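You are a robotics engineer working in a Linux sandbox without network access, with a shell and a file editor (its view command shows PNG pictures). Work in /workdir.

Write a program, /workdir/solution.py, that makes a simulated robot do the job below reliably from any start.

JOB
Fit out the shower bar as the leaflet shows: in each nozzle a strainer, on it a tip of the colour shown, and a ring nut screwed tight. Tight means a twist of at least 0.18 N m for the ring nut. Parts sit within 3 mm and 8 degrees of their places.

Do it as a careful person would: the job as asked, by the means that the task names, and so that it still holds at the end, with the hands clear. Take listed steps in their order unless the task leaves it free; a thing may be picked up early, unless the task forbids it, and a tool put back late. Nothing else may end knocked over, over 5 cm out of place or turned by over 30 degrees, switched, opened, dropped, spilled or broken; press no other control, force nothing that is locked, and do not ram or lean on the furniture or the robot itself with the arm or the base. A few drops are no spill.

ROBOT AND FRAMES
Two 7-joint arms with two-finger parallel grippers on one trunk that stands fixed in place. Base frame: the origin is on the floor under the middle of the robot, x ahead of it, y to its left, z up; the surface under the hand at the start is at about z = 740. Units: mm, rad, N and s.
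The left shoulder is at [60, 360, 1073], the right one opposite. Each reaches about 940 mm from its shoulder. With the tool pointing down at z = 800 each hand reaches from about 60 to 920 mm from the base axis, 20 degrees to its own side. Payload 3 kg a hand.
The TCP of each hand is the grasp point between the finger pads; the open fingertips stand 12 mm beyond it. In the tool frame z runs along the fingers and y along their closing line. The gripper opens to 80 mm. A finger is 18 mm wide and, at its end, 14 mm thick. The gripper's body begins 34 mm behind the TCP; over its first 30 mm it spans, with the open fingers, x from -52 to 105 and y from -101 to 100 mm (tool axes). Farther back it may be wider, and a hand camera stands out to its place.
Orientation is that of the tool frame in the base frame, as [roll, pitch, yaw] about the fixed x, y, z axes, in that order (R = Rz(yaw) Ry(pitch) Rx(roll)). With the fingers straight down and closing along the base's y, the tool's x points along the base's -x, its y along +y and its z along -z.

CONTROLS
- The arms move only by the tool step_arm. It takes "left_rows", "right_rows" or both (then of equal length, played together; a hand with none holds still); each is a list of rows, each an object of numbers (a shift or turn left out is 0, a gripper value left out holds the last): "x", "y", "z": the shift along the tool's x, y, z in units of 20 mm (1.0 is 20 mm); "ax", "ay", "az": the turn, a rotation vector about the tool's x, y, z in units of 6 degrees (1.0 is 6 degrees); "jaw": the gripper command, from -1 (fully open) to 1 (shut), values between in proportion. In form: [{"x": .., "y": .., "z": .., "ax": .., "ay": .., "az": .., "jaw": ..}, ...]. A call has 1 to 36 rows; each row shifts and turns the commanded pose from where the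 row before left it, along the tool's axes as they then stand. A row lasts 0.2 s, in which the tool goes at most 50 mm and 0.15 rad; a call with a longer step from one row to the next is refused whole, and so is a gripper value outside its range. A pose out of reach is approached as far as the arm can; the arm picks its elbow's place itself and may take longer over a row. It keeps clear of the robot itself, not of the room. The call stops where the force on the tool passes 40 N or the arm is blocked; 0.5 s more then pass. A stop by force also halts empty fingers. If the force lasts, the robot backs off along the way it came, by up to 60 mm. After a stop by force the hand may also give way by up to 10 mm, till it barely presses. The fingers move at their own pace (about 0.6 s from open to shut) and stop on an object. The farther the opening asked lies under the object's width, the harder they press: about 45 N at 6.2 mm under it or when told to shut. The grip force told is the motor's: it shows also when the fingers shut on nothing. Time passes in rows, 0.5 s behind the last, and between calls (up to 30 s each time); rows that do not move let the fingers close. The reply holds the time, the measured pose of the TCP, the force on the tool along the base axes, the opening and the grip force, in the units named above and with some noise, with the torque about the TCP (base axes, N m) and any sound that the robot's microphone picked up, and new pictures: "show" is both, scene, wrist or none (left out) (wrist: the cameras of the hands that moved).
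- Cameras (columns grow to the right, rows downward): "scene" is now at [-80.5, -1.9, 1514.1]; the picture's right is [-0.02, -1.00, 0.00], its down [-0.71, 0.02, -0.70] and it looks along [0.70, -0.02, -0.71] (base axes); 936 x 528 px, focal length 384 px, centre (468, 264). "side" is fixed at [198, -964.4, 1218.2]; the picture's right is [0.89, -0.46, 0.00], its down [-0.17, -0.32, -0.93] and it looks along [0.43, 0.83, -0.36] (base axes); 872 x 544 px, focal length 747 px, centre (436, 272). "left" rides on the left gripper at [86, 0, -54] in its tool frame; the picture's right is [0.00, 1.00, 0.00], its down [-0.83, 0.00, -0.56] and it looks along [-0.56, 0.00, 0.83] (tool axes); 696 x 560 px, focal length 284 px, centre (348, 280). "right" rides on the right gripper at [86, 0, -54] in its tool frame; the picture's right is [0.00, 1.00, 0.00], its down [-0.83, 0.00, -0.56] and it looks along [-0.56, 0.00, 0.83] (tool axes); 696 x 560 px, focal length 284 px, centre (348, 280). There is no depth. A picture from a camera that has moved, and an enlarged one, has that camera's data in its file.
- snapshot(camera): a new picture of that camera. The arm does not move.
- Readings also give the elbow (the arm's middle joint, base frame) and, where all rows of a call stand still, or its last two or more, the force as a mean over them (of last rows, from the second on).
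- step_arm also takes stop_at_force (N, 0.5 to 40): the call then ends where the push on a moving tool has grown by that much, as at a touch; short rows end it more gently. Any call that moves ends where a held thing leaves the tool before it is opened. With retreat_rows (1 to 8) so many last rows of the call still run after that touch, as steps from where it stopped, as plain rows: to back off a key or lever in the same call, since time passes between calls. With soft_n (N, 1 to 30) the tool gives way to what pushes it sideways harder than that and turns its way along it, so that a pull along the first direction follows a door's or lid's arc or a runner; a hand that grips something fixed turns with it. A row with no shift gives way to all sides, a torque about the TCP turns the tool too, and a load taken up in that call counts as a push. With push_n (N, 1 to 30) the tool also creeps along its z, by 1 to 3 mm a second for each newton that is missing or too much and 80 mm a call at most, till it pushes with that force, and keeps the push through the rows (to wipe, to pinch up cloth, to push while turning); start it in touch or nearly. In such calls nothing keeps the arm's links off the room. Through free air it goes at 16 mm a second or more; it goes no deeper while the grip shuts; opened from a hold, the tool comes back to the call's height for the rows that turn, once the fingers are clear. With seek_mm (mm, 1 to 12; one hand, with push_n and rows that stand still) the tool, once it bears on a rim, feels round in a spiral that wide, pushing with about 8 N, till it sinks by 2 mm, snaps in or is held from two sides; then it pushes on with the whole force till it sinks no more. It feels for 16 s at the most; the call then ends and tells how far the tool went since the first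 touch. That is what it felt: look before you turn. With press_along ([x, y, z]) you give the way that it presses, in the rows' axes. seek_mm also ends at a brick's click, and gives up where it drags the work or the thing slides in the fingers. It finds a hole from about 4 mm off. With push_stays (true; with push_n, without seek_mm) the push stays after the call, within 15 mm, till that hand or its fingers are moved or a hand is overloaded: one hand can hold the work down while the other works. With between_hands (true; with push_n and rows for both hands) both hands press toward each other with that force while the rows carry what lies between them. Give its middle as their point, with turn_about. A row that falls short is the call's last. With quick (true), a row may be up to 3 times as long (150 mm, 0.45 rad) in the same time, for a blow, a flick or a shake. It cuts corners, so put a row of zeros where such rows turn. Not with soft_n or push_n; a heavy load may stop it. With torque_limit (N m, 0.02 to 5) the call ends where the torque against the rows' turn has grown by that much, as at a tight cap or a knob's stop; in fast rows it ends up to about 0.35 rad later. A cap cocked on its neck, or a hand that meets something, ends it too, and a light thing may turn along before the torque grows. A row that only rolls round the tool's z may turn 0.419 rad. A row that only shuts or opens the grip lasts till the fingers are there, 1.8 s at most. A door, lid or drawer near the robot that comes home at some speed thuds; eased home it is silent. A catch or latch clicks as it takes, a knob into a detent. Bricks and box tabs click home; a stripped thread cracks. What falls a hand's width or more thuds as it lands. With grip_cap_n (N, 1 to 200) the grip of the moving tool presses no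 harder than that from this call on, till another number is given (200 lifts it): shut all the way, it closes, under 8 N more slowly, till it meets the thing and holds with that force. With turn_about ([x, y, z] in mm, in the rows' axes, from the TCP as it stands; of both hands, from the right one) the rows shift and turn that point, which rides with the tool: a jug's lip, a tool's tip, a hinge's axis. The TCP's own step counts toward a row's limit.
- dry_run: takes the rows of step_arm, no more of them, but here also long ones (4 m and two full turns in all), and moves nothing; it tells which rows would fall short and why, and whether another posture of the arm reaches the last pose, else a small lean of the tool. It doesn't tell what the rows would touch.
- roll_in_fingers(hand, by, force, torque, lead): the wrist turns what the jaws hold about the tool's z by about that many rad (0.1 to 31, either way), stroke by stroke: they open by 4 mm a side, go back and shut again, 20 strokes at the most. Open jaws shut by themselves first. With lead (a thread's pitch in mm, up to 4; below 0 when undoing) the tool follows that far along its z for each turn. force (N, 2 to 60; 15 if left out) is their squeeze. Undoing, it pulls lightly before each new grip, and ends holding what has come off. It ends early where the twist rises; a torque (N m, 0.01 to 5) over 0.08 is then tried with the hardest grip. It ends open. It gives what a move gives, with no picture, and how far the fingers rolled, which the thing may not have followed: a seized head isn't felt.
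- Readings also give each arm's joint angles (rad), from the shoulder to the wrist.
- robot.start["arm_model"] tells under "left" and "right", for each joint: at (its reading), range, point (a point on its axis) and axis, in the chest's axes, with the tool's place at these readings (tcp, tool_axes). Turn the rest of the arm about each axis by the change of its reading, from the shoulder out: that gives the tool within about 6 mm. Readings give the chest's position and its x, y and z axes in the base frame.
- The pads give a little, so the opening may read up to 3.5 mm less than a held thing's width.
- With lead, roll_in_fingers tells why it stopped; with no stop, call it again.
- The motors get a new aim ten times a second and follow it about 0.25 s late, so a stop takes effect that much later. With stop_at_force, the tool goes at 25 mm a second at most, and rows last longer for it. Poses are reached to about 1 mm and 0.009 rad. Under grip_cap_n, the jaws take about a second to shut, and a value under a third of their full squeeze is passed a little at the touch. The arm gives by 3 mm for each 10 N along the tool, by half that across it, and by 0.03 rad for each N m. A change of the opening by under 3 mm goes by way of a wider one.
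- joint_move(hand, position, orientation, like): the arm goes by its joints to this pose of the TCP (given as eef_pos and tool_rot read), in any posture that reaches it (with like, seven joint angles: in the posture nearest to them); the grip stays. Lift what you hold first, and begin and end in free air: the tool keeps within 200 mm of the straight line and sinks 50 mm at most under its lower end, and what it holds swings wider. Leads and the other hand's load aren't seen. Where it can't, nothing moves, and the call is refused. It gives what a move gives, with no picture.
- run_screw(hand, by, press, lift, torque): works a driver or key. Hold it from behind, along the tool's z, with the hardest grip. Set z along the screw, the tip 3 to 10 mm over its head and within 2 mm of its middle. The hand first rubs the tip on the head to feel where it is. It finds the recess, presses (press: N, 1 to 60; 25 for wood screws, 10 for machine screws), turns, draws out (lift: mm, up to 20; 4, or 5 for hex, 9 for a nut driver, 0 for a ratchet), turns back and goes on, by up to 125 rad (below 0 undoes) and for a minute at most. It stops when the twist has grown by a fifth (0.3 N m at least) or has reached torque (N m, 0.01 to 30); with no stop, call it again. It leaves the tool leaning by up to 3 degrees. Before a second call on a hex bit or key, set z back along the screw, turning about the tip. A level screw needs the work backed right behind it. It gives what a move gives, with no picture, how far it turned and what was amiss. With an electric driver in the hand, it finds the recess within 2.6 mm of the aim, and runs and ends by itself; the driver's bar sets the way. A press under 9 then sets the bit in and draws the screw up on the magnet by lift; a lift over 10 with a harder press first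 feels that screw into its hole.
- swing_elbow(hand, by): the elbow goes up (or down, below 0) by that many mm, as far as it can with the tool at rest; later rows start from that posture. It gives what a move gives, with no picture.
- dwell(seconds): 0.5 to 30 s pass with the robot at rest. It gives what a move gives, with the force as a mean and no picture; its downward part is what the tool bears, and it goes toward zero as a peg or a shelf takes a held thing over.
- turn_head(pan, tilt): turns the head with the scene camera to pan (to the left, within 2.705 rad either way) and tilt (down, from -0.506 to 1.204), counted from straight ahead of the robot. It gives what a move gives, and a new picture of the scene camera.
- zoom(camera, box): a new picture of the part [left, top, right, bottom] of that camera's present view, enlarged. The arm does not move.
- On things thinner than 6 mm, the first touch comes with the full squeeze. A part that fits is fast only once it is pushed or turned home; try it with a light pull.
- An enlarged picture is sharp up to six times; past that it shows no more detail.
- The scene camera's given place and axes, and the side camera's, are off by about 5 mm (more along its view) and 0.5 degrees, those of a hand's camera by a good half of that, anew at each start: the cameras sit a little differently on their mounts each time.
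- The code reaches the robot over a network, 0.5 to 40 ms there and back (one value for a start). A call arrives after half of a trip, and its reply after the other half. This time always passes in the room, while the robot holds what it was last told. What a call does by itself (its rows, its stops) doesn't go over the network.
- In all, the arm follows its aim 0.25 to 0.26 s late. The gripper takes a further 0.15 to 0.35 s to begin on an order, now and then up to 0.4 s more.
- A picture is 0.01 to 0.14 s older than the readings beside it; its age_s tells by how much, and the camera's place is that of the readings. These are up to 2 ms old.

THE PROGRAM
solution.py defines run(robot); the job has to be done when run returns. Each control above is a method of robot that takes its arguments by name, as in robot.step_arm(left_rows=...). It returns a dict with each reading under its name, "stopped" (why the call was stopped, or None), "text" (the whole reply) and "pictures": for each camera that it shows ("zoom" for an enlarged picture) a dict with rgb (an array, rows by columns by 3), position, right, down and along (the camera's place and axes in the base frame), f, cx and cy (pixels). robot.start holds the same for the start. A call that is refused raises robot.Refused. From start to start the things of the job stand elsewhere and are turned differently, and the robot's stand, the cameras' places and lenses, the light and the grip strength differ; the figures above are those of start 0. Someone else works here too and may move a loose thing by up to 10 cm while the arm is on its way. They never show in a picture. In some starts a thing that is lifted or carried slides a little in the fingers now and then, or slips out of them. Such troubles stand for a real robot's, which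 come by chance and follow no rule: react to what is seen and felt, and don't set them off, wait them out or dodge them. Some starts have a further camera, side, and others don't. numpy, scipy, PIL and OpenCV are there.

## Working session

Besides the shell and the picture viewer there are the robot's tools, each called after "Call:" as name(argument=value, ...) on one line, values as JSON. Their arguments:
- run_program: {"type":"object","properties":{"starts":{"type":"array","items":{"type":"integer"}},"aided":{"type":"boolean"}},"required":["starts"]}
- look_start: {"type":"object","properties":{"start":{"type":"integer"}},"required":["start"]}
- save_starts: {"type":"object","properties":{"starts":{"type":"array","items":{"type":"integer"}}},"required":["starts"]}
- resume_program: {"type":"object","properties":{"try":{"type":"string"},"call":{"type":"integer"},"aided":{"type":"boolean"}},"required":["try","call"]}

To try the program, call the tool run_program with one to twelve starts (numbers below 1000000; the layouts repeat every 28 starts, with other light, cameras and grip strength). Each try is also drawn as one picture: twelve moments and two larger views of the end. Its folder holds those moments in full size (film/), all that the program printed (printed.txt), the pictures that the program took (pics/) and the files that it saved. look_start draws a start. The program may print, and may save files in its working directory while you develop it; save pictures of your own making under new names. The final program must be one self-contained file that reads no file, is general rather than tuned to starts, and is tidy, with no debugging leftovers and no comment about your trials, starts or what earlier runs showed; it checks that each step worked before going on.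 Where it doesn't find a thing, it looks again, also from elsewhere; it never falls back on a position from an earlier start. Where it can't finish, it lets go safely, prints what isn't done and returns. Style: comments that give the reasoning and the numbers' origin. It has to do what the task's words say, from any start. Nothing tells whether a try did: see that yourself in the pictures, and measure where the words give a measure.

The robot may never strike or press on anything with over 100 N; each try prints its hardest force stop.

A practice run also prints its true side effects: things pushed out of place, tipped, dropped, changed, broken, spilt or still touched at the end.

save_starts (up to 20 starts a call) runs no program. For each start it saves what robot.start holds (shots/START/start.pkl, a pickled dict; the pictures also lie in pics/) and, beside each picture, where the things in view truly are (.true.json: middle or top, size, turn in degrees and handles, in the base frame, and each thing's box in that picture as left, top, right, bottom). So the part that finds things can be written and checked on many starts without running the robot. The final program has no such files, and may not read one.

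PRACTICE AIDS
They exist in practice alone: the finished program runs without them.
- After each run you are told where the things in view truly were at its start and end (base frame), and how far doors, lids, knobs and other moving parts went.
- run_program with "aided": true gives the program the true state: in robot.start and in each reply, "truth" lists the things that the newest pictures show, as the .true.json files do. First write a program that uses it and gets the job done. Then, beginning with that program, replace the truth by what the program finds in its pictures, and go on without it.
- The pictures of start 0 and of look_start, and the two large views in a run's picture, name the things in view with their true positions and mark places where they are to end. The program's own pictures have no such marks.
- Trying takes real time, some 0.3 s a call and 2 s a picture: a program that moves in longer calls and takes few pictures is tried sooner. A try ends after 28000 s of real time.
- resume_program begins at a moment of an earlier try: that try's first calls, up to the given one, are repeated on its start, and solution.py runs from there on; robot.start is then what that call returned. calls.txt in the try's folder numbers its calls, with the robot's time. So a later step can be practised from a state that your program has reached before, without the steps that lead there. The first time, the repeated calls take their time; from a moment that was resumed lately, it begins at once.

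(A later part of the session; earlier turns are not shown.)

```bash
cd /workdir && wc -l src/*.py && cat src/60_plan.py
```

```text
    81 src/10_base.py
   115 src/15_parts.py
   273 src/20_vision.py
   303 src/30_arm.py
   237 src/40_bench.py
   193 src/50_moves.py
   337 src/60_plan.py
   118 src/65_nut.py
   423 src/70_job.py
  2080 total


# ---------------------------------------------------------------------------------------------
# Choosing grips
# ---------------------------------------------------------------------------------------------

# The TCP's height over a standing part's foot: the pads then hold the strainer's collar, the
# tip's body clear of its flange, and the nut's upper half.
GRIP_STANDING = {STRAINER: 33.0, TIP: 20.0, NUT: 22.0}
# The same along a fallen part, far enough from the foot for the fingers to clear the bench once
# the part has been stood up.
GRIP_FALLEN = {STRAINER: 28.0, TIP: 16.0, NUT: 19.0}
# Let go at a smaller tilt than this, a part drops back onto its foot (about half its tipping angle).
RIGHTS_ITSELF = {STRAINER: 5 * DEG, TIP: 27 * DEG, NUT: 25 * DEG}
STANDING = 12 * DEG
SCREW_OPENING = 47
# The arm strays from its path by about 1 mm, at worst by 2.5. Where nothing else will do, a gap
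# within that is tried too: the hand then feels its way down and stops at a touch.
SAFE_GAP = 2.5
# At full stretch the arm strays by 15 mm and more, so some reach is always kept in hand.
SAFE_REACH, LEAST_REACH = 10, 5
AS_IT_IS = 45.0                          # a cost above that of any move that turns a fallen part
LEANS = [0.0] + [sign * a * DEG for a in range(7, 57, 7) for sign in (-1, 1)]


@dataclass
class Move:
    """Pick a part up, and fit it on a nozzle or (with none given) stand it on a free spot; or else
    drag it along the bench by the given shift."""
    cost: float
    arm: Arm
    part: Part
    pick: Pose
    opening: float
    put: Pose = None
    nozzle: int = None
    drag: np.ndarray = None


def in_hand(part, tcp, axes):
    """The part in the tool frame."""
    return Part(part.colour, (part.foot - tcp) @ axes, part.axis @ axes)


def held_at(held, tcp, axes):
    return held.moved(tcp, axes)


def righting_lean(held):
    """The lean of the hand at which the held part stands upright."""
    return -math.atan2(held.axis[0], -held.axis[2])


def opening_for(part, yaw, play):
    return round(np.ptp(part.hoops(part.shape.section) @ heading(yaw + math.pi / 2)) + 2 * play)


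def fingertips(lean):
    """How far they reach below the TCP."""
    return 12 * math.cos(lean) + 9.5 * abs(math.sin(lean))


def headroom(pose, skin):
    """How far the hand is off the bench."""
    return pose.tcp[2] + (skin @ pose.axes[2]).min() - BENCH_Z


def purchase(part, pose):
    """How many mm of the part's flank lie between the pads (18 x 18 mm), well in from their edges."""
    (_, low), (_, high) = part.shape.flanks[-1]
    line = (part.foot + np.outer(np.arange(low + 0.5, high), part.axis) - pose.tcp) @ pose.axes
    return float((np.clip(8 - abs(line[:, 0]), 0, 1) * np.clip(9.5 - abs(line[:, 2] - 1), 0, 1)).sum())


class Planner:
    """Looks for poses that the arm reaches and that keep the whole hand clear of everything.

    Costs are in rough units of "awkwardness": ten degrees of lean cost 1, a stop on the bench on
    the way costs 7, and a gap under 9 mm costs the more the narrower it is.
    """

    def __init__(self, crew):
        self.crew, self.bench = crew, crew.bench
        self.failed = []                 # (arm, pose) that looked possible and were not

    def has_failed(self, arm, pose):
        """One failure may have been bad luck."""
        return sum(length(pose.tcp - p.tcp) / 5 + 100 * math.hypot(pose.yaw - p.yaw, pose.lean - p.lean) < 12
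                   for a, p in self.failed if a is arm) > 1

    def cost(self, arm, pose, opening, blocks):
        skin = hand_skin(opening)
        if self.crew.spare_room(arm, pose) < SAFE_REACH or headroom(pose, skin) < 1.9 or self.has_failed(arm, pose):
            return math.inf
        gap = clearance(pose, skin, blocks)
        return math.inf if gap < SAFE_GAP else abs(pose.lean) / (10 * DEG) + 0.15 * shortfall(gap, 9) ** 2

    def tight_cost(self, arm, pose, opening, blocks):
        """For where the safe margins cannot be had: the cost, and by how much even the least are missed."""
        skin = hand_skin(opening)
        gap, reach = clearance(pose, skin, blocks), self.crew.spare_room(arm, pose)
        return (abs(pose.lean) / (10 * DEG) + 0.15 * shortfall(gap, 9) ** 2 + 2 * shortfall(gap, SAFE_GAP) ** 2
                + 0.2 * shortfall(reach, SAFE_REACH) ** 2,
                shortfall(gap, 0) + shortfall(reach, LEAST_REACH) + shortfall(headroom(pose, skin), 1.9)
                + self.has_failed(arm, pose))

    def stance(self, arm, pose_at, yaws, opening, blocks):
        """The cheapest of the poses at these yaws, which come in order of preference."""
        best = math.inf, None
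        for rank, yaw in enumerate(yaws):
            pose = pose_at(yaw)
            if 0.04 * rank + abs(pose.lean) / (10 * DEG) < best[0]:
                cost = 0.04 * rank + self.cost(arm, pose, opening, blocks)
                best = (cost, pose) if cost < best[0] else best
        return best

    def all_yaws(self, arm, point, best=None):
        """Every 15 degrees from square to the bar, by their distance from the arm's own direction."""
        best = arm.azimuth(point) if best is None else best
        yaws = [wrap(self.bench.bar.angle + a * DEG, arm.middle_yaw(point)) for a in range(0, 360, 15)]
        return sorted(yaws, key=lambda yaw: abs(yaw - best))

    def grip_pose(self, part, yaw, lean):
        """The fingertips stay 2 mm over the bench, or over the rim of a nozzle that the part is in."""
        along = (GRIP_STANDING if part.tilt < STANDING else GRIP_FALLEN)[part.shape]
        tcp = part.foot + along * part.axis
        closing = heading(yaw + math.pi / 2)
        tcp = tcp + closing * ((part.middle - tcp) @ closing)
        floor = NOZZLE_Z if self.bench.nozzle_under(part) is not None else BENCH_Z
        return Pose(at_height(tcp, max(tcp[2], floor + 2 + fingertips(lean))), yaw, lean)

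    def pick(self, arm, part, lean, blocks, yaws=None):
        """(cost, pose, opening). Where room is short, the fingers open less wide."""
        best = math.inf, None, None
        for extra, play in ((0.0, 7), (1.5, 4)):
            for group in [self.all_yaws(arm, part.foot)] if yaws is None else [[yaw] for yaw in yaws]:
                if extra < best[0]:
                    opening = opening_for(part, group[0], play)
                    cost, pose = self.stance(arm, lambda yaw: self.grip_pose(part, yaw, lean), group, opening, blocks)
                    best = (cost + extra, pose, opening) if cost + extra < best[0] else best
        return best

    def tight_pick(self, arm, part, blocks):
        """Like pick, for a part against the bar or at the end of the arm's reach: yaw and lean are
        free, and the pads may take it by its top and near their edge. Taken askew, neither across
        nor end to end, a lying part is apt to be squeezed out."""
        def pose_at(q):
            yaw, lean, ahead, up = q
            return self.grip_pose(part, yaw * DEG, lean * DEG).shifted(ahead * heading(yaw * DEG) + abs(up) * UP)

        def weigh(q):
            pose = pose_at(q)
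            cost, missed = self.tight_cost(arm, pose, opening_for(part, pose.yaw, 4), blocks)
            hold, endwise = purchase(part, pose), (part.axis @ pose.axes[:, 1]) ** 2
            return (cost + 0.25 * shortfall(hold, 8) ** 2 + 60 * endwise * (1 - endwise) + 0.02 * (q[2:] @ q[2:]),
                    missed + shortfall(hold, 2.5))

        def strain(q):
            return np.dot(weigh(q), (1, 20))

        seeds = [min(np.array(list(product([yaw / DEG], range(-40, 41, 10), (-4, 4), [3]))), key=strain)
                 for yaw in self.all_yaws(arm, part.foot)]
        best = math.inf, None, None
        for seed in sorted(seeds, key=strain)[:5]:
            for size in (6, -3, 1.5):
                seed = minimize(strain, seed, method='Nelder-Mead', options={
                    'initial_simplex': seed + size * np.eye(5, 4, -1), 'maxfev': 120, 'xatol': 0.2, 'fatol': 0.1}).x
            cost, missed = weigh(seed)
            if missed < 0.1 and cost < best[0]:
                best = cost, pose_at(seed), opening_for(part, seed[0] * DEG, 4)
        return best

    def can_pick(self, part, blocks):
        return any(self.pick(arm, part, lean, blocks)[0] < 5 for lean in LEANS[:7] for arm in self.crew.arms)

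    def direct(self, part, index):
        """From where it stands straight onto the nozzle. The hand may turn about the vertical on
        the way, but has to keep its lean for the part to stay upright."""
        best = Move(math.inf, None, part, None, 0)
        if part.tilt > STANDING:
            return best
        tcp = self.bench.nozzle(index).foot + (SEAT[part.shape] + GRIP_STANDING[part.shape] + RELEASE[part.shape]) * UP
        at_part, at_nozzle = self.bench.blocks([part]), self.bench.blocks_round(index, [part])
        for lean in LEANS[:11]:
            for arm in self.crew.arms:
                if 2 * abs(lean) / (10 * DEG) >= best.cost:
                    return best
                put_cost, put = self.stance(arm, lambda yaw: Pose(tcp, yaw, lean), self.all_yaws(arm, tcp),
                                            opening_for(part, 0, 6), at_nozzle)
                if put_cost < best.cost:
                    cost, pick, opening = self.pick(arm, part, lean, at_part)
                    cost += put_cost + length(tcp - arm.shoulder) / 1000
                    if cost < best.cost:
                        best = Move(cost, arm, part, pick, opening, put, index)
        return best

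    def free_spots(self, near, but=()):
        """Three places, well apart, that both hands reach upright; the roomiest first."""
        blocks, spots, chosen = self.bench.blocks(but), [], []
        for x in range(430, 680, 30):
            for y in range(-240, 241, 30):
                spot = np.array([x, y, BENCH_Z + 5])
                if all(self.crew.spare_room(arm, Pose(spot, arm.azimuth(spot))) > SAFE_REACH for arm in self.crew.arms):
                    room = min(block.clearance(spot[None]) for block in blocks)
                    spots.append((min(room, 120) - 0.04 * length(spot - near), room, at_height(spot, BENCH_Z)))
        for _, room, spot in sorted(spots, key=lambda entry: -entry[0]):
            if room > 30 and all(length(spot - other) > 55 for other in chosen):
                chosen.append(spot)
        return chosen[:3]

    def set_down(self, arm, held, pose, spots, blocks):
        """(cost, pose) that stands the held part on the bench, for a hand now at `pose`. Where the
        hand cannot lean that far, the part is laid on its side, to be stood up with a new grip.
        Failing that too, it is put down as it is: in the open there is a wider choice of grips."""
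        hoops, upright = held.hoops(held.shape.section), righting_lean(held)
        options = []                     # (extra cost, lean)
        if abs(held.axis[1]) < math.sin(15 * DEG):
            for short in np.arange(0, RIGHTS_ITSELF[held.shape], 2 * DEG):
                options.append((short / (3 * DEG), upright - math.copysign(short, upright)))
            flat = upright - math.copysign(90 * DEG, upright)
            options += [(15 + short / (5 * DEG), flat - math.copysign(short, flat))
                        for short in np.arange(0, 26, 5) * DEG]
        else:                            # held end to end or askew, it cannot be stood up
            options.append((15.0, pose.lean))
        options += [(AS_IT_IS, pose.lean), (AS_IT_IS + 7, 0.0)]

        def easiest_yaw(spot, lean):
            """A lying part is best taken up again if its top points away from the robot, and
            fingers that point back at the robot leave the wrist the most play."""
            x, y, z = tool_axes(0, lean) @ held.axis
            if abs(z) < 0.7:
                return wrap(arm.azimuth(spot) - math.atan2(y, x), arm.middle_yaw(spot))
            if abs(lean) < 22 * DEG or abs(lean - pose.lean) < 10 * DEG:
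                return pose.yaw
            return arm.azimuth(spot) - (lean > 0) * arm.sign * math.pi

        best = math.inf, None
        for (extra, lean), spot in product(options, spots):
            # Where the fingertips would meet the bench first, the part has to drop the rest.
            up = tool_axes(0, lean)[2]
            touch = -(hoops @ up).min()
            height = max(touch, 2 - (hand_skin(56) @ up).min())
            extra += (height - touch) ** 2

            def pose_at(yaw):
                return Pose(at_height(spot - tool_axes(yaw, lean) @ held.middle, BENCH_Z + height), yaw, lean)
            if abs(lean) < 65 * DEG and extra + abs(lean) / (10 * DEG) < best[0]:
                cost, put = self.stance(arm, pose_at, self.all_yaws(arm, spot, easiest_yaw(spot, lean)), 56, blocks)
                best = (cost + extra, put) if cost + extra < best[0] else best
        return best

    def relay(self, part, anyhow=False):
        """To a free spot, where either hand can take it afresh; a fallen part is stood up on the
        way. For that the fingers close across it, and the hand then tips over by the part's tilt.
        Unless told `anyhow`, a part that has no plain grip at all is left alone."""
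        best = Move(math.inf, None, part, None, 0)
        blocks, spots = self.bench.blocks([part]), self.free_spots(part.foot, [part])
        arms = [arm for arm in self.crew.arms if length(part.middle - arm.shoulder) < 965]

        def consider(arm, cost, pick, opening):
            nonlocal best
            cost += 7 + length(part.foot - arm.shoulder) / 1000
            if cost < best.cost:
                cost += self.set_down(arm, in_hand(part, pick.tcp, pick.axes), pick, spots, blocks)[0]
                best = Move(cost, arm, part, pick, opening) if cost < best.cost else best

        lying = STANDING < part.tilt < math.pi - STANDING
        bearing = math.atan2(part.axis[1], part.axis[0])
        for lean in np.arange(-52, 29, 4) * DEG if part.tilt > STANDING else LEANS[:7]:
            for arm in arms:
                yaws = [wrap(bearing + k * math.pi, arm.middle_yaw(part.foot)) for k in (0, 1)]
                for choice in ([yaw] for yaw in yaws) if lying else [None]:
                    if 7 + abs(lean) / (10 * DEG) < best.cost:
                        consider(arm, *self.pick(arm, part, lean, blocks, choice))
        if (best.arm or anyhow) and best.cost > (11 if part.tilt < STANDING else AS_IT_IS + 15):
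            for arm in arms:
                consider(arm, *self.tight_pick(arm, part, blocks))
        return best

    def drag(self, part):
        """Along the bench, under the shut fingertips, to where it can be gripped. Only a tip or a
        nut that stands can be moved so: a strainer would topple, and a lying part rear up and jam."""
        nothing = Move(math.inf, None, part, None, 0)
        if part.shape is STRAINER or math.sin(part.tilt) > 0.1 or abs(part.lowest - BENCH_Z) > 3:
            return nothing
        blocks, body = self.bench.blocks([part]), part.hoops(part.shape.section)
        top = at_height(part.middle, BENCH_Z + part.shape.height + fingertips(0))

        # The end of the shut fingers, 18 x 28 mm, has to cover the part's middle.
        starts = []
        for arm, x, y in product(self.crew.arms, (0, -6.5, 6.5), (0, -10, 10)):
            for rank, yaw in enumerate(self.all_yaws(arm, top)):
                pose = Pose(top + turn(yaw * UP) @ [x, y, 0], yaw)
                cost, missed = self.tight_cost(arm, pose, 0, blocks)
                if not missed:
                    starts.append(Move(cost + 0.04 * rank + 0.3 * math.hypot(x, y), arm, part, pose, 0))
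        starts.sort(key=lambda move: move.cost)

        def room(shift):
            return np.array([block.clearance(body + shift) for block in blocks])

        # Neither the part nor the hand may come any closer to what it is close to already.
        least, shares = np.minimum(room(0), 2) - 0.3, np.linspace(0.1, 1, 7)
        ways = [heading(self.bench.bar.angle + a * DEG) * far for a in range(0, 360, 15) for far in (30, 60)]
        ways = [way for way in ways if all((room(s * way) > least).all() for s in shares)]
        ways.sort(key=lambda way: 0.3 * length(way) - room(way).min())
        for move, way in product(starts[:8], ways):
            costs = (self.tight_cost(move.arm, move.pick.shifted(s * way), 0, blocks) for s in shares)
            if (all(cost < move.cost + 3 and not missed for cost, missed in costs)
                    and self.can_pick(part.moved(way), blocks)):
                move.drag = way
                return move
        return nothing

    def into_the_open(self, part):
        """The least risky move that frees the part, or takes a neighbour out of its way."""
        near = [part] + [p for p in self.bench.loose if 0 < length(p.middle - part.middle) < 60]
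        moves = (plan(p) for plan in (self.relay, self.drag, partial(self.relay, anyhow=True)) for p in near)
        return next((move for move in moves if move.arm), None)

    def strokes(self, index):
        """(arm, pose at the start of a stroke, its angle) for screwing: the longest clockwise
        stroke to be had, with the hand upright if it can be."""
        tcp = self.bench.nozzle(index).foot + (NUT_TIGHT + GRIP_STANDING[NUT]) * UP
        blocks, skin = self.bench.blocks_round(index), hand_skin(SCREW_OPENING)
        best, step = (0.0, None), 7 * DEG
        for lean in LEANS[:11]:
            for arm in sorted(self.crew.arms, key=lambda arm: length(tcp - arm.shoulder)):
                worth, run = 1 / (1 + abs(lean) / (30 * DEG)), 0
                for yaw in arm.middle_yaw(tcp) + np.arange(-20, 21) * step if 40 * worth > best[0] else ():
                    pose = Pose(tcp, yaw, lean)
                    free = (self.crew.spare_room(arm, pose) > LEAST_REACH + 1 and not self.has_failed(arm, pose)
                            and clearance(pose, skin, blocks) > SAFE_GAP + 1)
                    run = run + 1 if free else 0
                    if run > 3 and (run - 1) * worth > best[0]:
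                        best = (run - 1) * worth, (arm, pose, (run - 1) * step)
        return best[1]
```

```bash
cd /workdir && cat src/70_job.py
```

```text
# ---------------------------------------------------------------------------------------------
# The job
# ---------------------------------------------------------------------------------------------

# The leaflet's steps 2 to 6: which parts go on which nozzles, and as which layer.
LEAFLET = [('green', (0, 1, 2, 3, 4), 0), ('red', (0, 4), 1), ('yellow', (1, 3), 1), ('blue', (2,), 1),
           ('black', (0, 1, 2, 3, 4), 2)]
NAME = {'green': 'strainer', 'red': 'red tip', 'yellow': 'yellow tip', 'blue': 'blue tip', 'black': 'ring nut'}
EXAMINED = 0.2                           # mm of doubt left after a close look from two sides
SQUEEZE = 20                             # N: firm, and the pads do not yet tip a part over their edge
GENTLE = 6                               # N: a part that is squeezed out of a poor grip does not shoot away
# Stopped no higher than this over its seat, a part is past the edge of what it goes into or onto.
ENTERED = {STRAINER: 14.0, TIP: 3.2, NUT: 2.6}
PUSH = 8.0                               # N: enough for a chamfer to draw the hand a mm aside


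class Job:

    def __init__(self, robot):
        self.robot = robot
        self.crew = Crew(robot)
        self.bench = self.crew.bench
        self.planner = Planner(self.crew)
        self.tight = {}                  # for each nut that is screwed down, whether it is tight
        self.held = self.carrier = None  # the part in the fingers (tool frame), and the arm that has it
        self.last_at = np.array([600.0, 0.0, BENCH_Z])       # where to look first for a missing part

    # --- what is left to do ---

    def open_nozzles(self, colour):
        return [i for c, nozzles, layer in LEAFLET if c == colour
                for i in nozzles if len(self.bench.stacks[i]) <= layer]

    def missing(self):
        return [colour for colour in SHAPE
                if sum(p.colour == colour for p in self.bench.loose) < len(self.open_nozzles(colour))]

    def left_to_do(self):
        return ([f'no {NAME[colour]} on nozzle {i + 1}' for colour in SHAPE for i in self.open_nozzles(colour)]
                + [f'nut {i + 1} is not tight' for i, stack in enumerate(self.bench.stacks)
                   if len(stack) == 3 and not self.tight.get(i)])

    def run(self):
        try:
            self.crew.get_bearings()
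            # Fifteen parts and five nuts to turn make 20 steps; the rest is for mishaps.
            for _ in range(90):
                if len(self.tight) == 5:
                    break
                try:
                    self.step()
                except Trouble as trouble:
                    print(trouble)
                    self.free_hands()
        except Exception as reason:      # whatever ends the work, the hands are freed and taken away
            print('Stopping:', reason)
        self.stand_back()
        print('Not done (nozzles from the right): ' + ', '.join(self.left_to_do()) if self.left_to_do()
              else 'The shower bar is fitted out.')

    def step(self):
        for index, stack in enumerate(self.bench.stacks):
            if len(stack) == 3 and index not in self.tight:
                return self.screw(index)
        if self.missing():
            self.search()
        awkward = [part for part in self.bench.loose if self.is_awkward(part)]
        for part in awkward:             # every mm counts there
            if part.doubt > 1:
                return self.examine(part)
        move = self.next_move(awkward)
        if move.drag is not None:
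            self.drag(move)
        elif self.fetch(move):
            self.put_down() if move.nozzle is None else self.fit(move)

    def is_awkward(self, part):
        """Has it fallen, or will no plain grip do for it once the nozzles are filled?"""
        fitted = [Block(self.bench.nozzle(i).foot, 0, (0, 0), NOZZLE_Z + height, radius)
                  for i in range(5) for height, radius in ((31, 9), (21, 19))]          # tips and nuts
        return part.tilt > STANDING or not self.planner.can_pick(part, self.bench.fixed_blocks() + fitted)

    def next_move(self, awkward):
        # Awkward parts are brought into the open first, while the bar is still low.
        for part in awkward:
            if move := self.planner.into_the_open(part):
                return move
        # Like parts go to the nozzles in their order from right to left, which spares hand-overs.
        colour = next(colour for colour, _, _ in LEAFLET if self.open_nozzles(colour))
        nozzles = self.open_nozzles(colour)
        parts = sorted((p for p in self.bench.loose if p.colour == colour), key=lambda p: p.doubt)[:len(nozzles)]
        parts.sort(key=lambda p: p.foot[1])
        moves = [self.planner.direct(part, index) for part, index in zip(parts, nozzles)]
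        best = min(moves, key=lambda move: move.cost + 0.5 * self.crew.is_parked(move.arm))
        # Going by way of the bench helps only a part that is not yet standing free.
        hemmed_in = [p for p in parts if p not in awkward and not self.stands_free(p)] if best.cost > 8 else []
        best = min([best] + [self.planner.relay(part) for part in hemmed_in], key=lambda move: move.cost)
        if best.arm:
            return best
        for part in hemmed_in:
            if move := self.planner.into_the_open(part):
                return move
        raise GiveUp(f'no hand can get at a {NAME[colour]}')

    def stands_free(self, part):
        blocks = self.bench.blocks([part])
        return part.tilt < STANDING and all(
            self.planner.pick(arm, part, 0.0, blocks)[0] < 1 and self.planner.pick(arm, part, -21 * DEG, blocks)[0] < 4
            for arm in self.crew.arms)

    # --- finding parts ---

    def search(self):
        """Look over the bench, from near the last trouble outwards, till no part is missing:
        first facing the bar, then along it from either side."""
        self.bench.ghosts.clear()
        points = [self.bench.bar.point(x, y) for x in (-330, -170, -10) for y in (-450, -150, 150, 450)]
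        points = [at_height(self.last_at, BENCH_Z)] + sorted(points, key=lambda point: length(point - self.last_at))
        for turned in (0, 80, -80):
            for point in points:
                arm = self.crew.nearest_arm(point)
                if self.crew.hover(arm, point, 260, turned * DEG):
                    self.bench.update(arm.look())
                if not self.missing():
                    return
        raise GiveUp('nowhere to be seen: ' + ', '.join(NAME[colour] for colour in self.missing()))

    def examine(self, part):
        """Look closely from two sides at a part that is not as expected, and note how it lies."""
        arm = self.crew.nearest_arm(part.foot)
        for sides in ((-45, 45), (-100, 0), (0, 100)):
            views, patches = [], []
            for turned in sides:
                self.crew.hover(arm, part.core, 100, turned * DEG, -7 * DEG)
                view = arm.look(part.core, 48)
                scale, expected = view.camera.scale(part.core), view.camera.project(part.core)
                found = [(length(pixels_of(patch).mean(0) - expected) / scale, patch)
                         for patch in view.patches(part.colour, self.bench.blind(view, part.colour))
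                         if patch.sum() > (0.8 * part.shape.radius * scale) ** 2]
                views.append(view)
                patches += [min(found, key=lambda entry: entry[0])[1]] if found else []
            fits = [fit_part(views, part, (3, 3, 3, 0.1, 0.1, 0.1), 5)]
            fits += [any_pose(views, patches, part.colour)] if len(patches) == 2 else []
            seen, support = max(fits, key=lambda fit: fit[1])
            if support > SEEN - 0.03 and self.bench.has_room(seen.middle):
                part.take_pose(seen)
                part.doubt = EXAMINED
                self.bench.loose = [p for p in self.bench.loose
                                    if p.colour != part.colour or length(p.core - part.core) > 14]
                if not self.accept(part):
                    self.bench.loose.append(part)
                return
            if not patches:
                break
        self.bench.loose.remove(part)
        self.bench.ghosts.append(part)

    def accept(self, part):
        """Count the part as fitted if it sits where one like it belongs, however it got there.
        The limits are a little inside the 3 mm and 8 degrees that the job allows."""
        index = self.bench.nozzle_under(part)
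        if index is None or (part.colour, len(self.bench.stacks[index])) not in [
                (colour, layer) for colour, nozzles, layer in LEAFLET if index in nozzles]:
            return False
        seat = self.bench.nozzle(index).foot + SEAT[part.shape] * UP
        if length(part.foot - seat) > 2.8 or part.tilt > 6 * DEG:
            return False
        self.bench.stacks[index].append(Part(part.colour, at_height(part.foot, seat[2]), UP))
        return True

    # --- handling parts ---

    def fetch(self, move):
        """Pick the part up. Returns False if it is not as the plan took it to be."""
        arm, part, skin = move.arm, move.part, hand_skin(move.opening)
        self.last_at, planned = part.foot, part.copy()

        def follow_part():
            """The planned grip, shifted to where the part is now, if it can still be had."""
            pose = move.pick.shifted((part.middle - planned.middle) * LEVEL)
            gap, was = (clearance(p, skin, self.bench.blocks([part])) for p in (pose, move.pick))
            free = gap > min(SAFE_GAP, was) - 1 and arm.spare_reach(pose) > LEAST_REACH - 1
            return pose if free and part.axis @ planned.axis > 0.98 else None

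        # Someone may have moved it, or set another part beside it: a wide look from above first.
        self.reach(arm, self.crew.lifted(move.pick, skin), move.pick, opening=move.opening)
        self.bench.update(arm.look())
        if part not in self.bench.loose or not follow_part():
            return False
        self.reach(arm, follow_part().shifted(40 * UP), move.pick, straight=True)
        view = arm.look(part.middle, 32)
        seen, support = fit_part([view], part, (4, 4, 0.15, 0.005, 0.005, 0.2), 6)
        if part.shape is NUT and part.tilt < STANDING:       # upside down, it has the same outline
            flipped = Part(part.colour, seen.foot + NUT.height * seen.axis, -seen.axis)
            support *= support > fit_part([view], flipped, (1, 1, 0.15, 0, 0, 0), 2)[1]
        # From this pose the bar may hide the part; then what was seen from elsewhere has to do.
        if part.doubt > EXAMINED or (support > SEEN and length(seen.middle - part.middle) > 1.5):
            if support < SEEN:
                self.examine(part)
                return False
            part.take_pose(seen)
        pick = follow_part()
        if not pick:
            return False

        self.reach(arm, pick.shifted(30 * UP), move.pick, straight=True)
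        arm.settle(pick.shifted(30 * UP))
        tight = clearance(pick, skin, self.bench.blocks([part])) < 5 or purchase(part, pick) < 6
        # After a touch near the end of the way, the pads may still have enough of the part.
        if not arm.feel(-30 * UP, 2 if tight else 30):
            arm.settle(pick)
        if arm.reply['stopped'] or length(arm.force) > 2:
            arm.ease_off(pick)
        if purchase(part, arm.pose) > 1:
            for squeeze in (GENTLE, SQUEEZE) if tight else (SQUEEZE,):
                arm.grip(0, squeeze)

        def leave_it(reason):
            part.doubt = 5.0
            self.planner.failed.append((arm, pick))
            arm.grip(move.opening)
            return Trouble(f'the {NAME[part.colour]} {reason}')

        if not 10 < arm.opening < opening_for(part, pick.yaw, 1.3):
            raise leave_it('is not between the fingers')
        # While the part still rests on the bench its height is known, so one picture tells just
        # how it sits in the fingers.
        view = arm.look(part.middle, 32)
        seen, support = fit_part([view], part, (1.5, 1.5, 0.15, 0.02, 0.02, 0.15), 3)
        way_out = self.bench.way_out(part)
        if (way_out.any() and arm.slide(way_out + UP, 2, stop_at_force=12)) or arm.slide(20 * UP, 5, stop_at_force=12):
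            raise leave_it('does not come up')
        if arm.opening < 10:
            raise leave_it('has slipped out')
        self.held, self.carrier = in_hand(seen if support > SEEN else part, view.hand_tcp, view.hand_axes), arm
        self.bench.loose.remove(part)
        return True

    def drag(self, move):
        """Press on the part's top with 3 to 6 N, draw it along, and see where it has got to."""
        arm, part = move.arm, move.part
        if part.doubt <= 1:
            self.last_at, part.doubt = part.foot, 5.0
            self.reach(arm, self.crew.lifted(move.pick, hand_skin(80)), move.pick, opening=0)
            arm.grip(0, SQUEEZE)
            self.planner.failed.append((arm, move.pick))
            self.reach(arm, move.pick.shifted(20 * UP), move.pick, straight=True)
            arm.settle(move.pick.shifted(20 * UP))
            if not arm.feel(-16 * UP, 4) and arm.feel(-8 * UP, 1):
                arm.feel(move.drag, 3, limit=12)
                part.foot = part.foot + (arm.tcp - move.pick.tcp) * LEVEL
            arm.ease_off(arm.pose if length(arm.tcp - move.pick.tcp) > 20 else move.pick)
            arm.slide(30 * UP, 5)
        self.examine(part)

    def reach(self, arm, pose, plan, straight=False, **options):
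        """Go to a pose of a plan. A plan is given up after one knock, or two poses not reached."""
        try:
            self.crew.check(arm, pose, arm.follow([pose], 25)) if straight else self.crew.travel(arm, pose, **options)
        except Trouble:
            stop = arm.reply['stopped']
            self.planner.failed += [(arm, plan)] * (2 if is_knock(stop) else 0 if stop else 1)
            raise

    def carry(self, pose, plan):
        skin = np.concatenate([hand_skin(round(self.carrier.opening)), self.held.hoops(self.held.shape.section, 12)])
        self.reach(self.carrier, pose, plan, skin=skin)

    def check_grip(self, view):
        """Bring the held part's pose up to date. If it slips, it sinks or pivots between the pads.
        Returns False if the picture does not show it about where it was."""
        hand = turn(self.carrier.pose.yaw * UP)
        seen, support = fit_part([view], held_at(self.held, view.hand_tcp, view.hand_axes),
                                 (0.3, 0.3, 2.5, 0.01, 0.06, 0), 6, hand, view.hand_tcp - 5 * UP)
        if support > SEEN:
            self.held = in_hand(seen, view.hand_tcp, view.hand_axes)
        return support > SEEN

    def let_go(self):
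        """Open and rise straight off the part. Returns it as it was left."""
        arm = self.carrier
        part = held_at(self.held, arm.tcp, arm.axes)
        self.held = None
        arm.grip(arm.opening + 14)
        arm.slide(40 * UP, 10)
        return part

    def put_down(self):
        """Stand the held part on a free spot, or lay it there."""
        arm = self.carrier
        for final in (False, True):      # planned anew after a look at how it hangs now
            spots = self.planner.free_spots(arm.tcp) if not final else [spot]
            put = self.planner.set_down(arm, self.held, arm.pose, spots, self.bench.blocks())[1]
            if put is None:
                raise GiveUp('no room to put a part down')
            spot = at_height(put.carry(self.held.middle), BENCH_Z)
            if not final or abs(put.yaw - arm.pose.yaw) + abs(put.lean - arm.pose.lean) > 8 * DEG:
                self.carry(put.shifted(25 * UP), put)
            if not final:
                self.check_grip(arm.look(held_at(self.held, arm.tcp, arm.axes).middle, 32))
        self.reach(arm, put.shifted(25 * UP), put, straight=True)
        arm.settle(put.shifted(25 * UP))
        if not arm.slide(-18 * UP, 3, stop_at_force=4):
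            arm.slide(-8 * UP, 1, stop_at_force=2.5)
        part = self.let_go()
        if part.tilt < RIGHTS_ITSELF[part.shape] + 5 * DEG:
            part = Part(part.colour, at_height(part.foot, BENCH_Z), UP)
        part.doubt = 5.0
        self.last_at = part.foot
        self.bench.loose.append(part)

    def fit(self, move):
        """Put the held part on its nozzle, and see that it sits."""
        arm, index, shape = move.arm, move.nozzle, move.part.shape
        nozzle, stack = self.bench.nozzle(index), self.bench.stacks[index]
        below = stack[-1] if stack else nozzle
        mouth = below.foot[2] + below.shape.height           # where the part's foot first can touch
        seat = NOZZLE_Z + SEAT[shape]

        def over(point, z):
            """The pose that holds the part upright with its foot there."""
            pose = Pose(np.zeros(3), move.put.yaw, righting_lean(self.held))
            return pose.shifted(at_height(point, z) - pose.carry(self.held.foot))

        self.carry(over(below.foot, mouth + 30), move.put)
        # The arm strays by about as much as a tip has play, so a second go at the same aim often
        # does it; then the aim is varied, most of all along the line of sight.
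        for ahead, aside in ((0, 0), (0, 0), (1, 0), (-1, 0), (0, 0.8), (0, -0.8), (2, 0), (-2, 0)):
            view = arm.look(at_height(below.foot, mouth + 22), 44)
            if not self.check_grip(view) or abs(righting_lean(self.held) - move.put.lean) > 8 * DEG:
                raise Trouble(f'the {NAME[move.part.colour]} is no longer in the fingers as it was')
            seen, support = fit_part([view], below, (1, 1, 0.1, 0.01, 0.01, 0), 3, above=showing(below))
            if support < SEEN - 0.05 and stack:
                self.bench.loose.append(stack.pop())
                raise Trouble(f'the {NAME[below.colour]} on nozzle {index + 1} is out of its place')
            target = seen.foot + seen.axis * seen.shape.height if support > SEEN - 0.05 else below.foot
            if shape is NUT:             # it has to pass over both, and can push the tip along
                target = (target + nozzle.foot) / 2
            # Held part and target come from one picture; only their difference is used.
            target = target + arm.tcp - view.hand_tcp + turn(move.put.yaw * UP) @ [ahead, aside, 0]
            self.reach(arm, over(target, mouth + 3), move.put, straight=True)
            arm.settle(over(target, mouth + 3))
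            depth = arm.tcp[2] - over(target, seat + RELEASE[shape]).tcp[2]
            stop = arm.slide(-depth * UP, 1, stop_at_force=PUSH)
            if arm.opening < 10:
                raise Trouble(f'the {NAME[move.part.colour]} has dropped')
            if not stop or arm.tcp[2] < over(target, seat + ENTERED[shape]).tcp[2]:
                break
            self.reach(arm, over(target, mouth + 30), move.put, straight=True)
        else:
            raise Trouble(f'the {NAME[move.part.colour]} does not go onto nozzle {index + 1}')

        self.let_go()
        part = Part(move.part.colour, at_height(target, seat), UP)
        self.last_at = part.foot
        view = arm.look(part.middle, 32)
        seen, support = fit_part([view], part, (0.7, 0.7, 0.7, 0.03, 0.03, 0), 5, above=showing(part))
        if not (support > SEEN and self.accept(seen)):
            self.bench.loose.append(part)
            self.examine(part)

    def screw(self, index):
        """Run the nut down with a light grip, tighten it with a firm one, and see that it is home."""
        stack, turner = self.bench.stacks[index], NutTurner(self, index)
        turner.look_from_above()
        for attempt in range(8):
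            if attempt:
                turner.clear_snag()
            turner.run_down()
            turner.look_from_above()
            if turner.is_tight or not turner.is_down():
                break
        if not turner.is_down():         # cocked, or never caught by the thread: to be put on anew
            turner.undo()
            self.bench.loose.append(stack.pop())
            raise Trouble(f'nut {index + 1} did not screw home')
        stack[2], self.tight[index] = turner.home, turner.is_tight

    # --- when something has gone wrong ---

    def free_hands(self):
        """Put down what is still held, and give what has fallen time to come to rest."""
        for _ in range(3):
            if self.held:
                self.carrier.note(self.robot.dwell(seconds=1.5))
                if self.carrier.opening < 10:
                    self.held, self.last_at = None, self.carrier.tcp
                    self.robot.dwell(seconds=2.0)
            if not self.held:
                break
            try:
                self.put_down()
            except Trouble as trouble:
                print(trouble)
        if self.held:
            raise GiveUp('a part cannot be put down')
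        for arm in self.crew.arms:
            if arm.opening < 40 and arm.reply[arm.side + '_grip_force'] > 3:
                arm.grip(arm.opening + 14)

    def lower_held(self):
        """The last resort: lower what is still held onto whatever is below, and let go at the touch."""
        if self.held:
            self.carrier.slide((BENCH_Z - self.carrier.tcp[2]) * UP, 5, stop_at_force=3)
            self.let_go()

    def stand_back(self):
        for action in (self.free_hands, self.lower_held, *(partial(self.crew.park, arm) for arm in self.crew.arms)):
            try:
                action()
            except (Trouble, GiveUp, self.robot.Refused) as reason:
                print('While standing back:', reason)


def showing(part):
    """From what height a fitted part shows: a strainer's basket is down in the nozzle."""
    return 20.0 if part.shape is STRAINER else -1.0


def run(robot):
    Job(robot).run()
```

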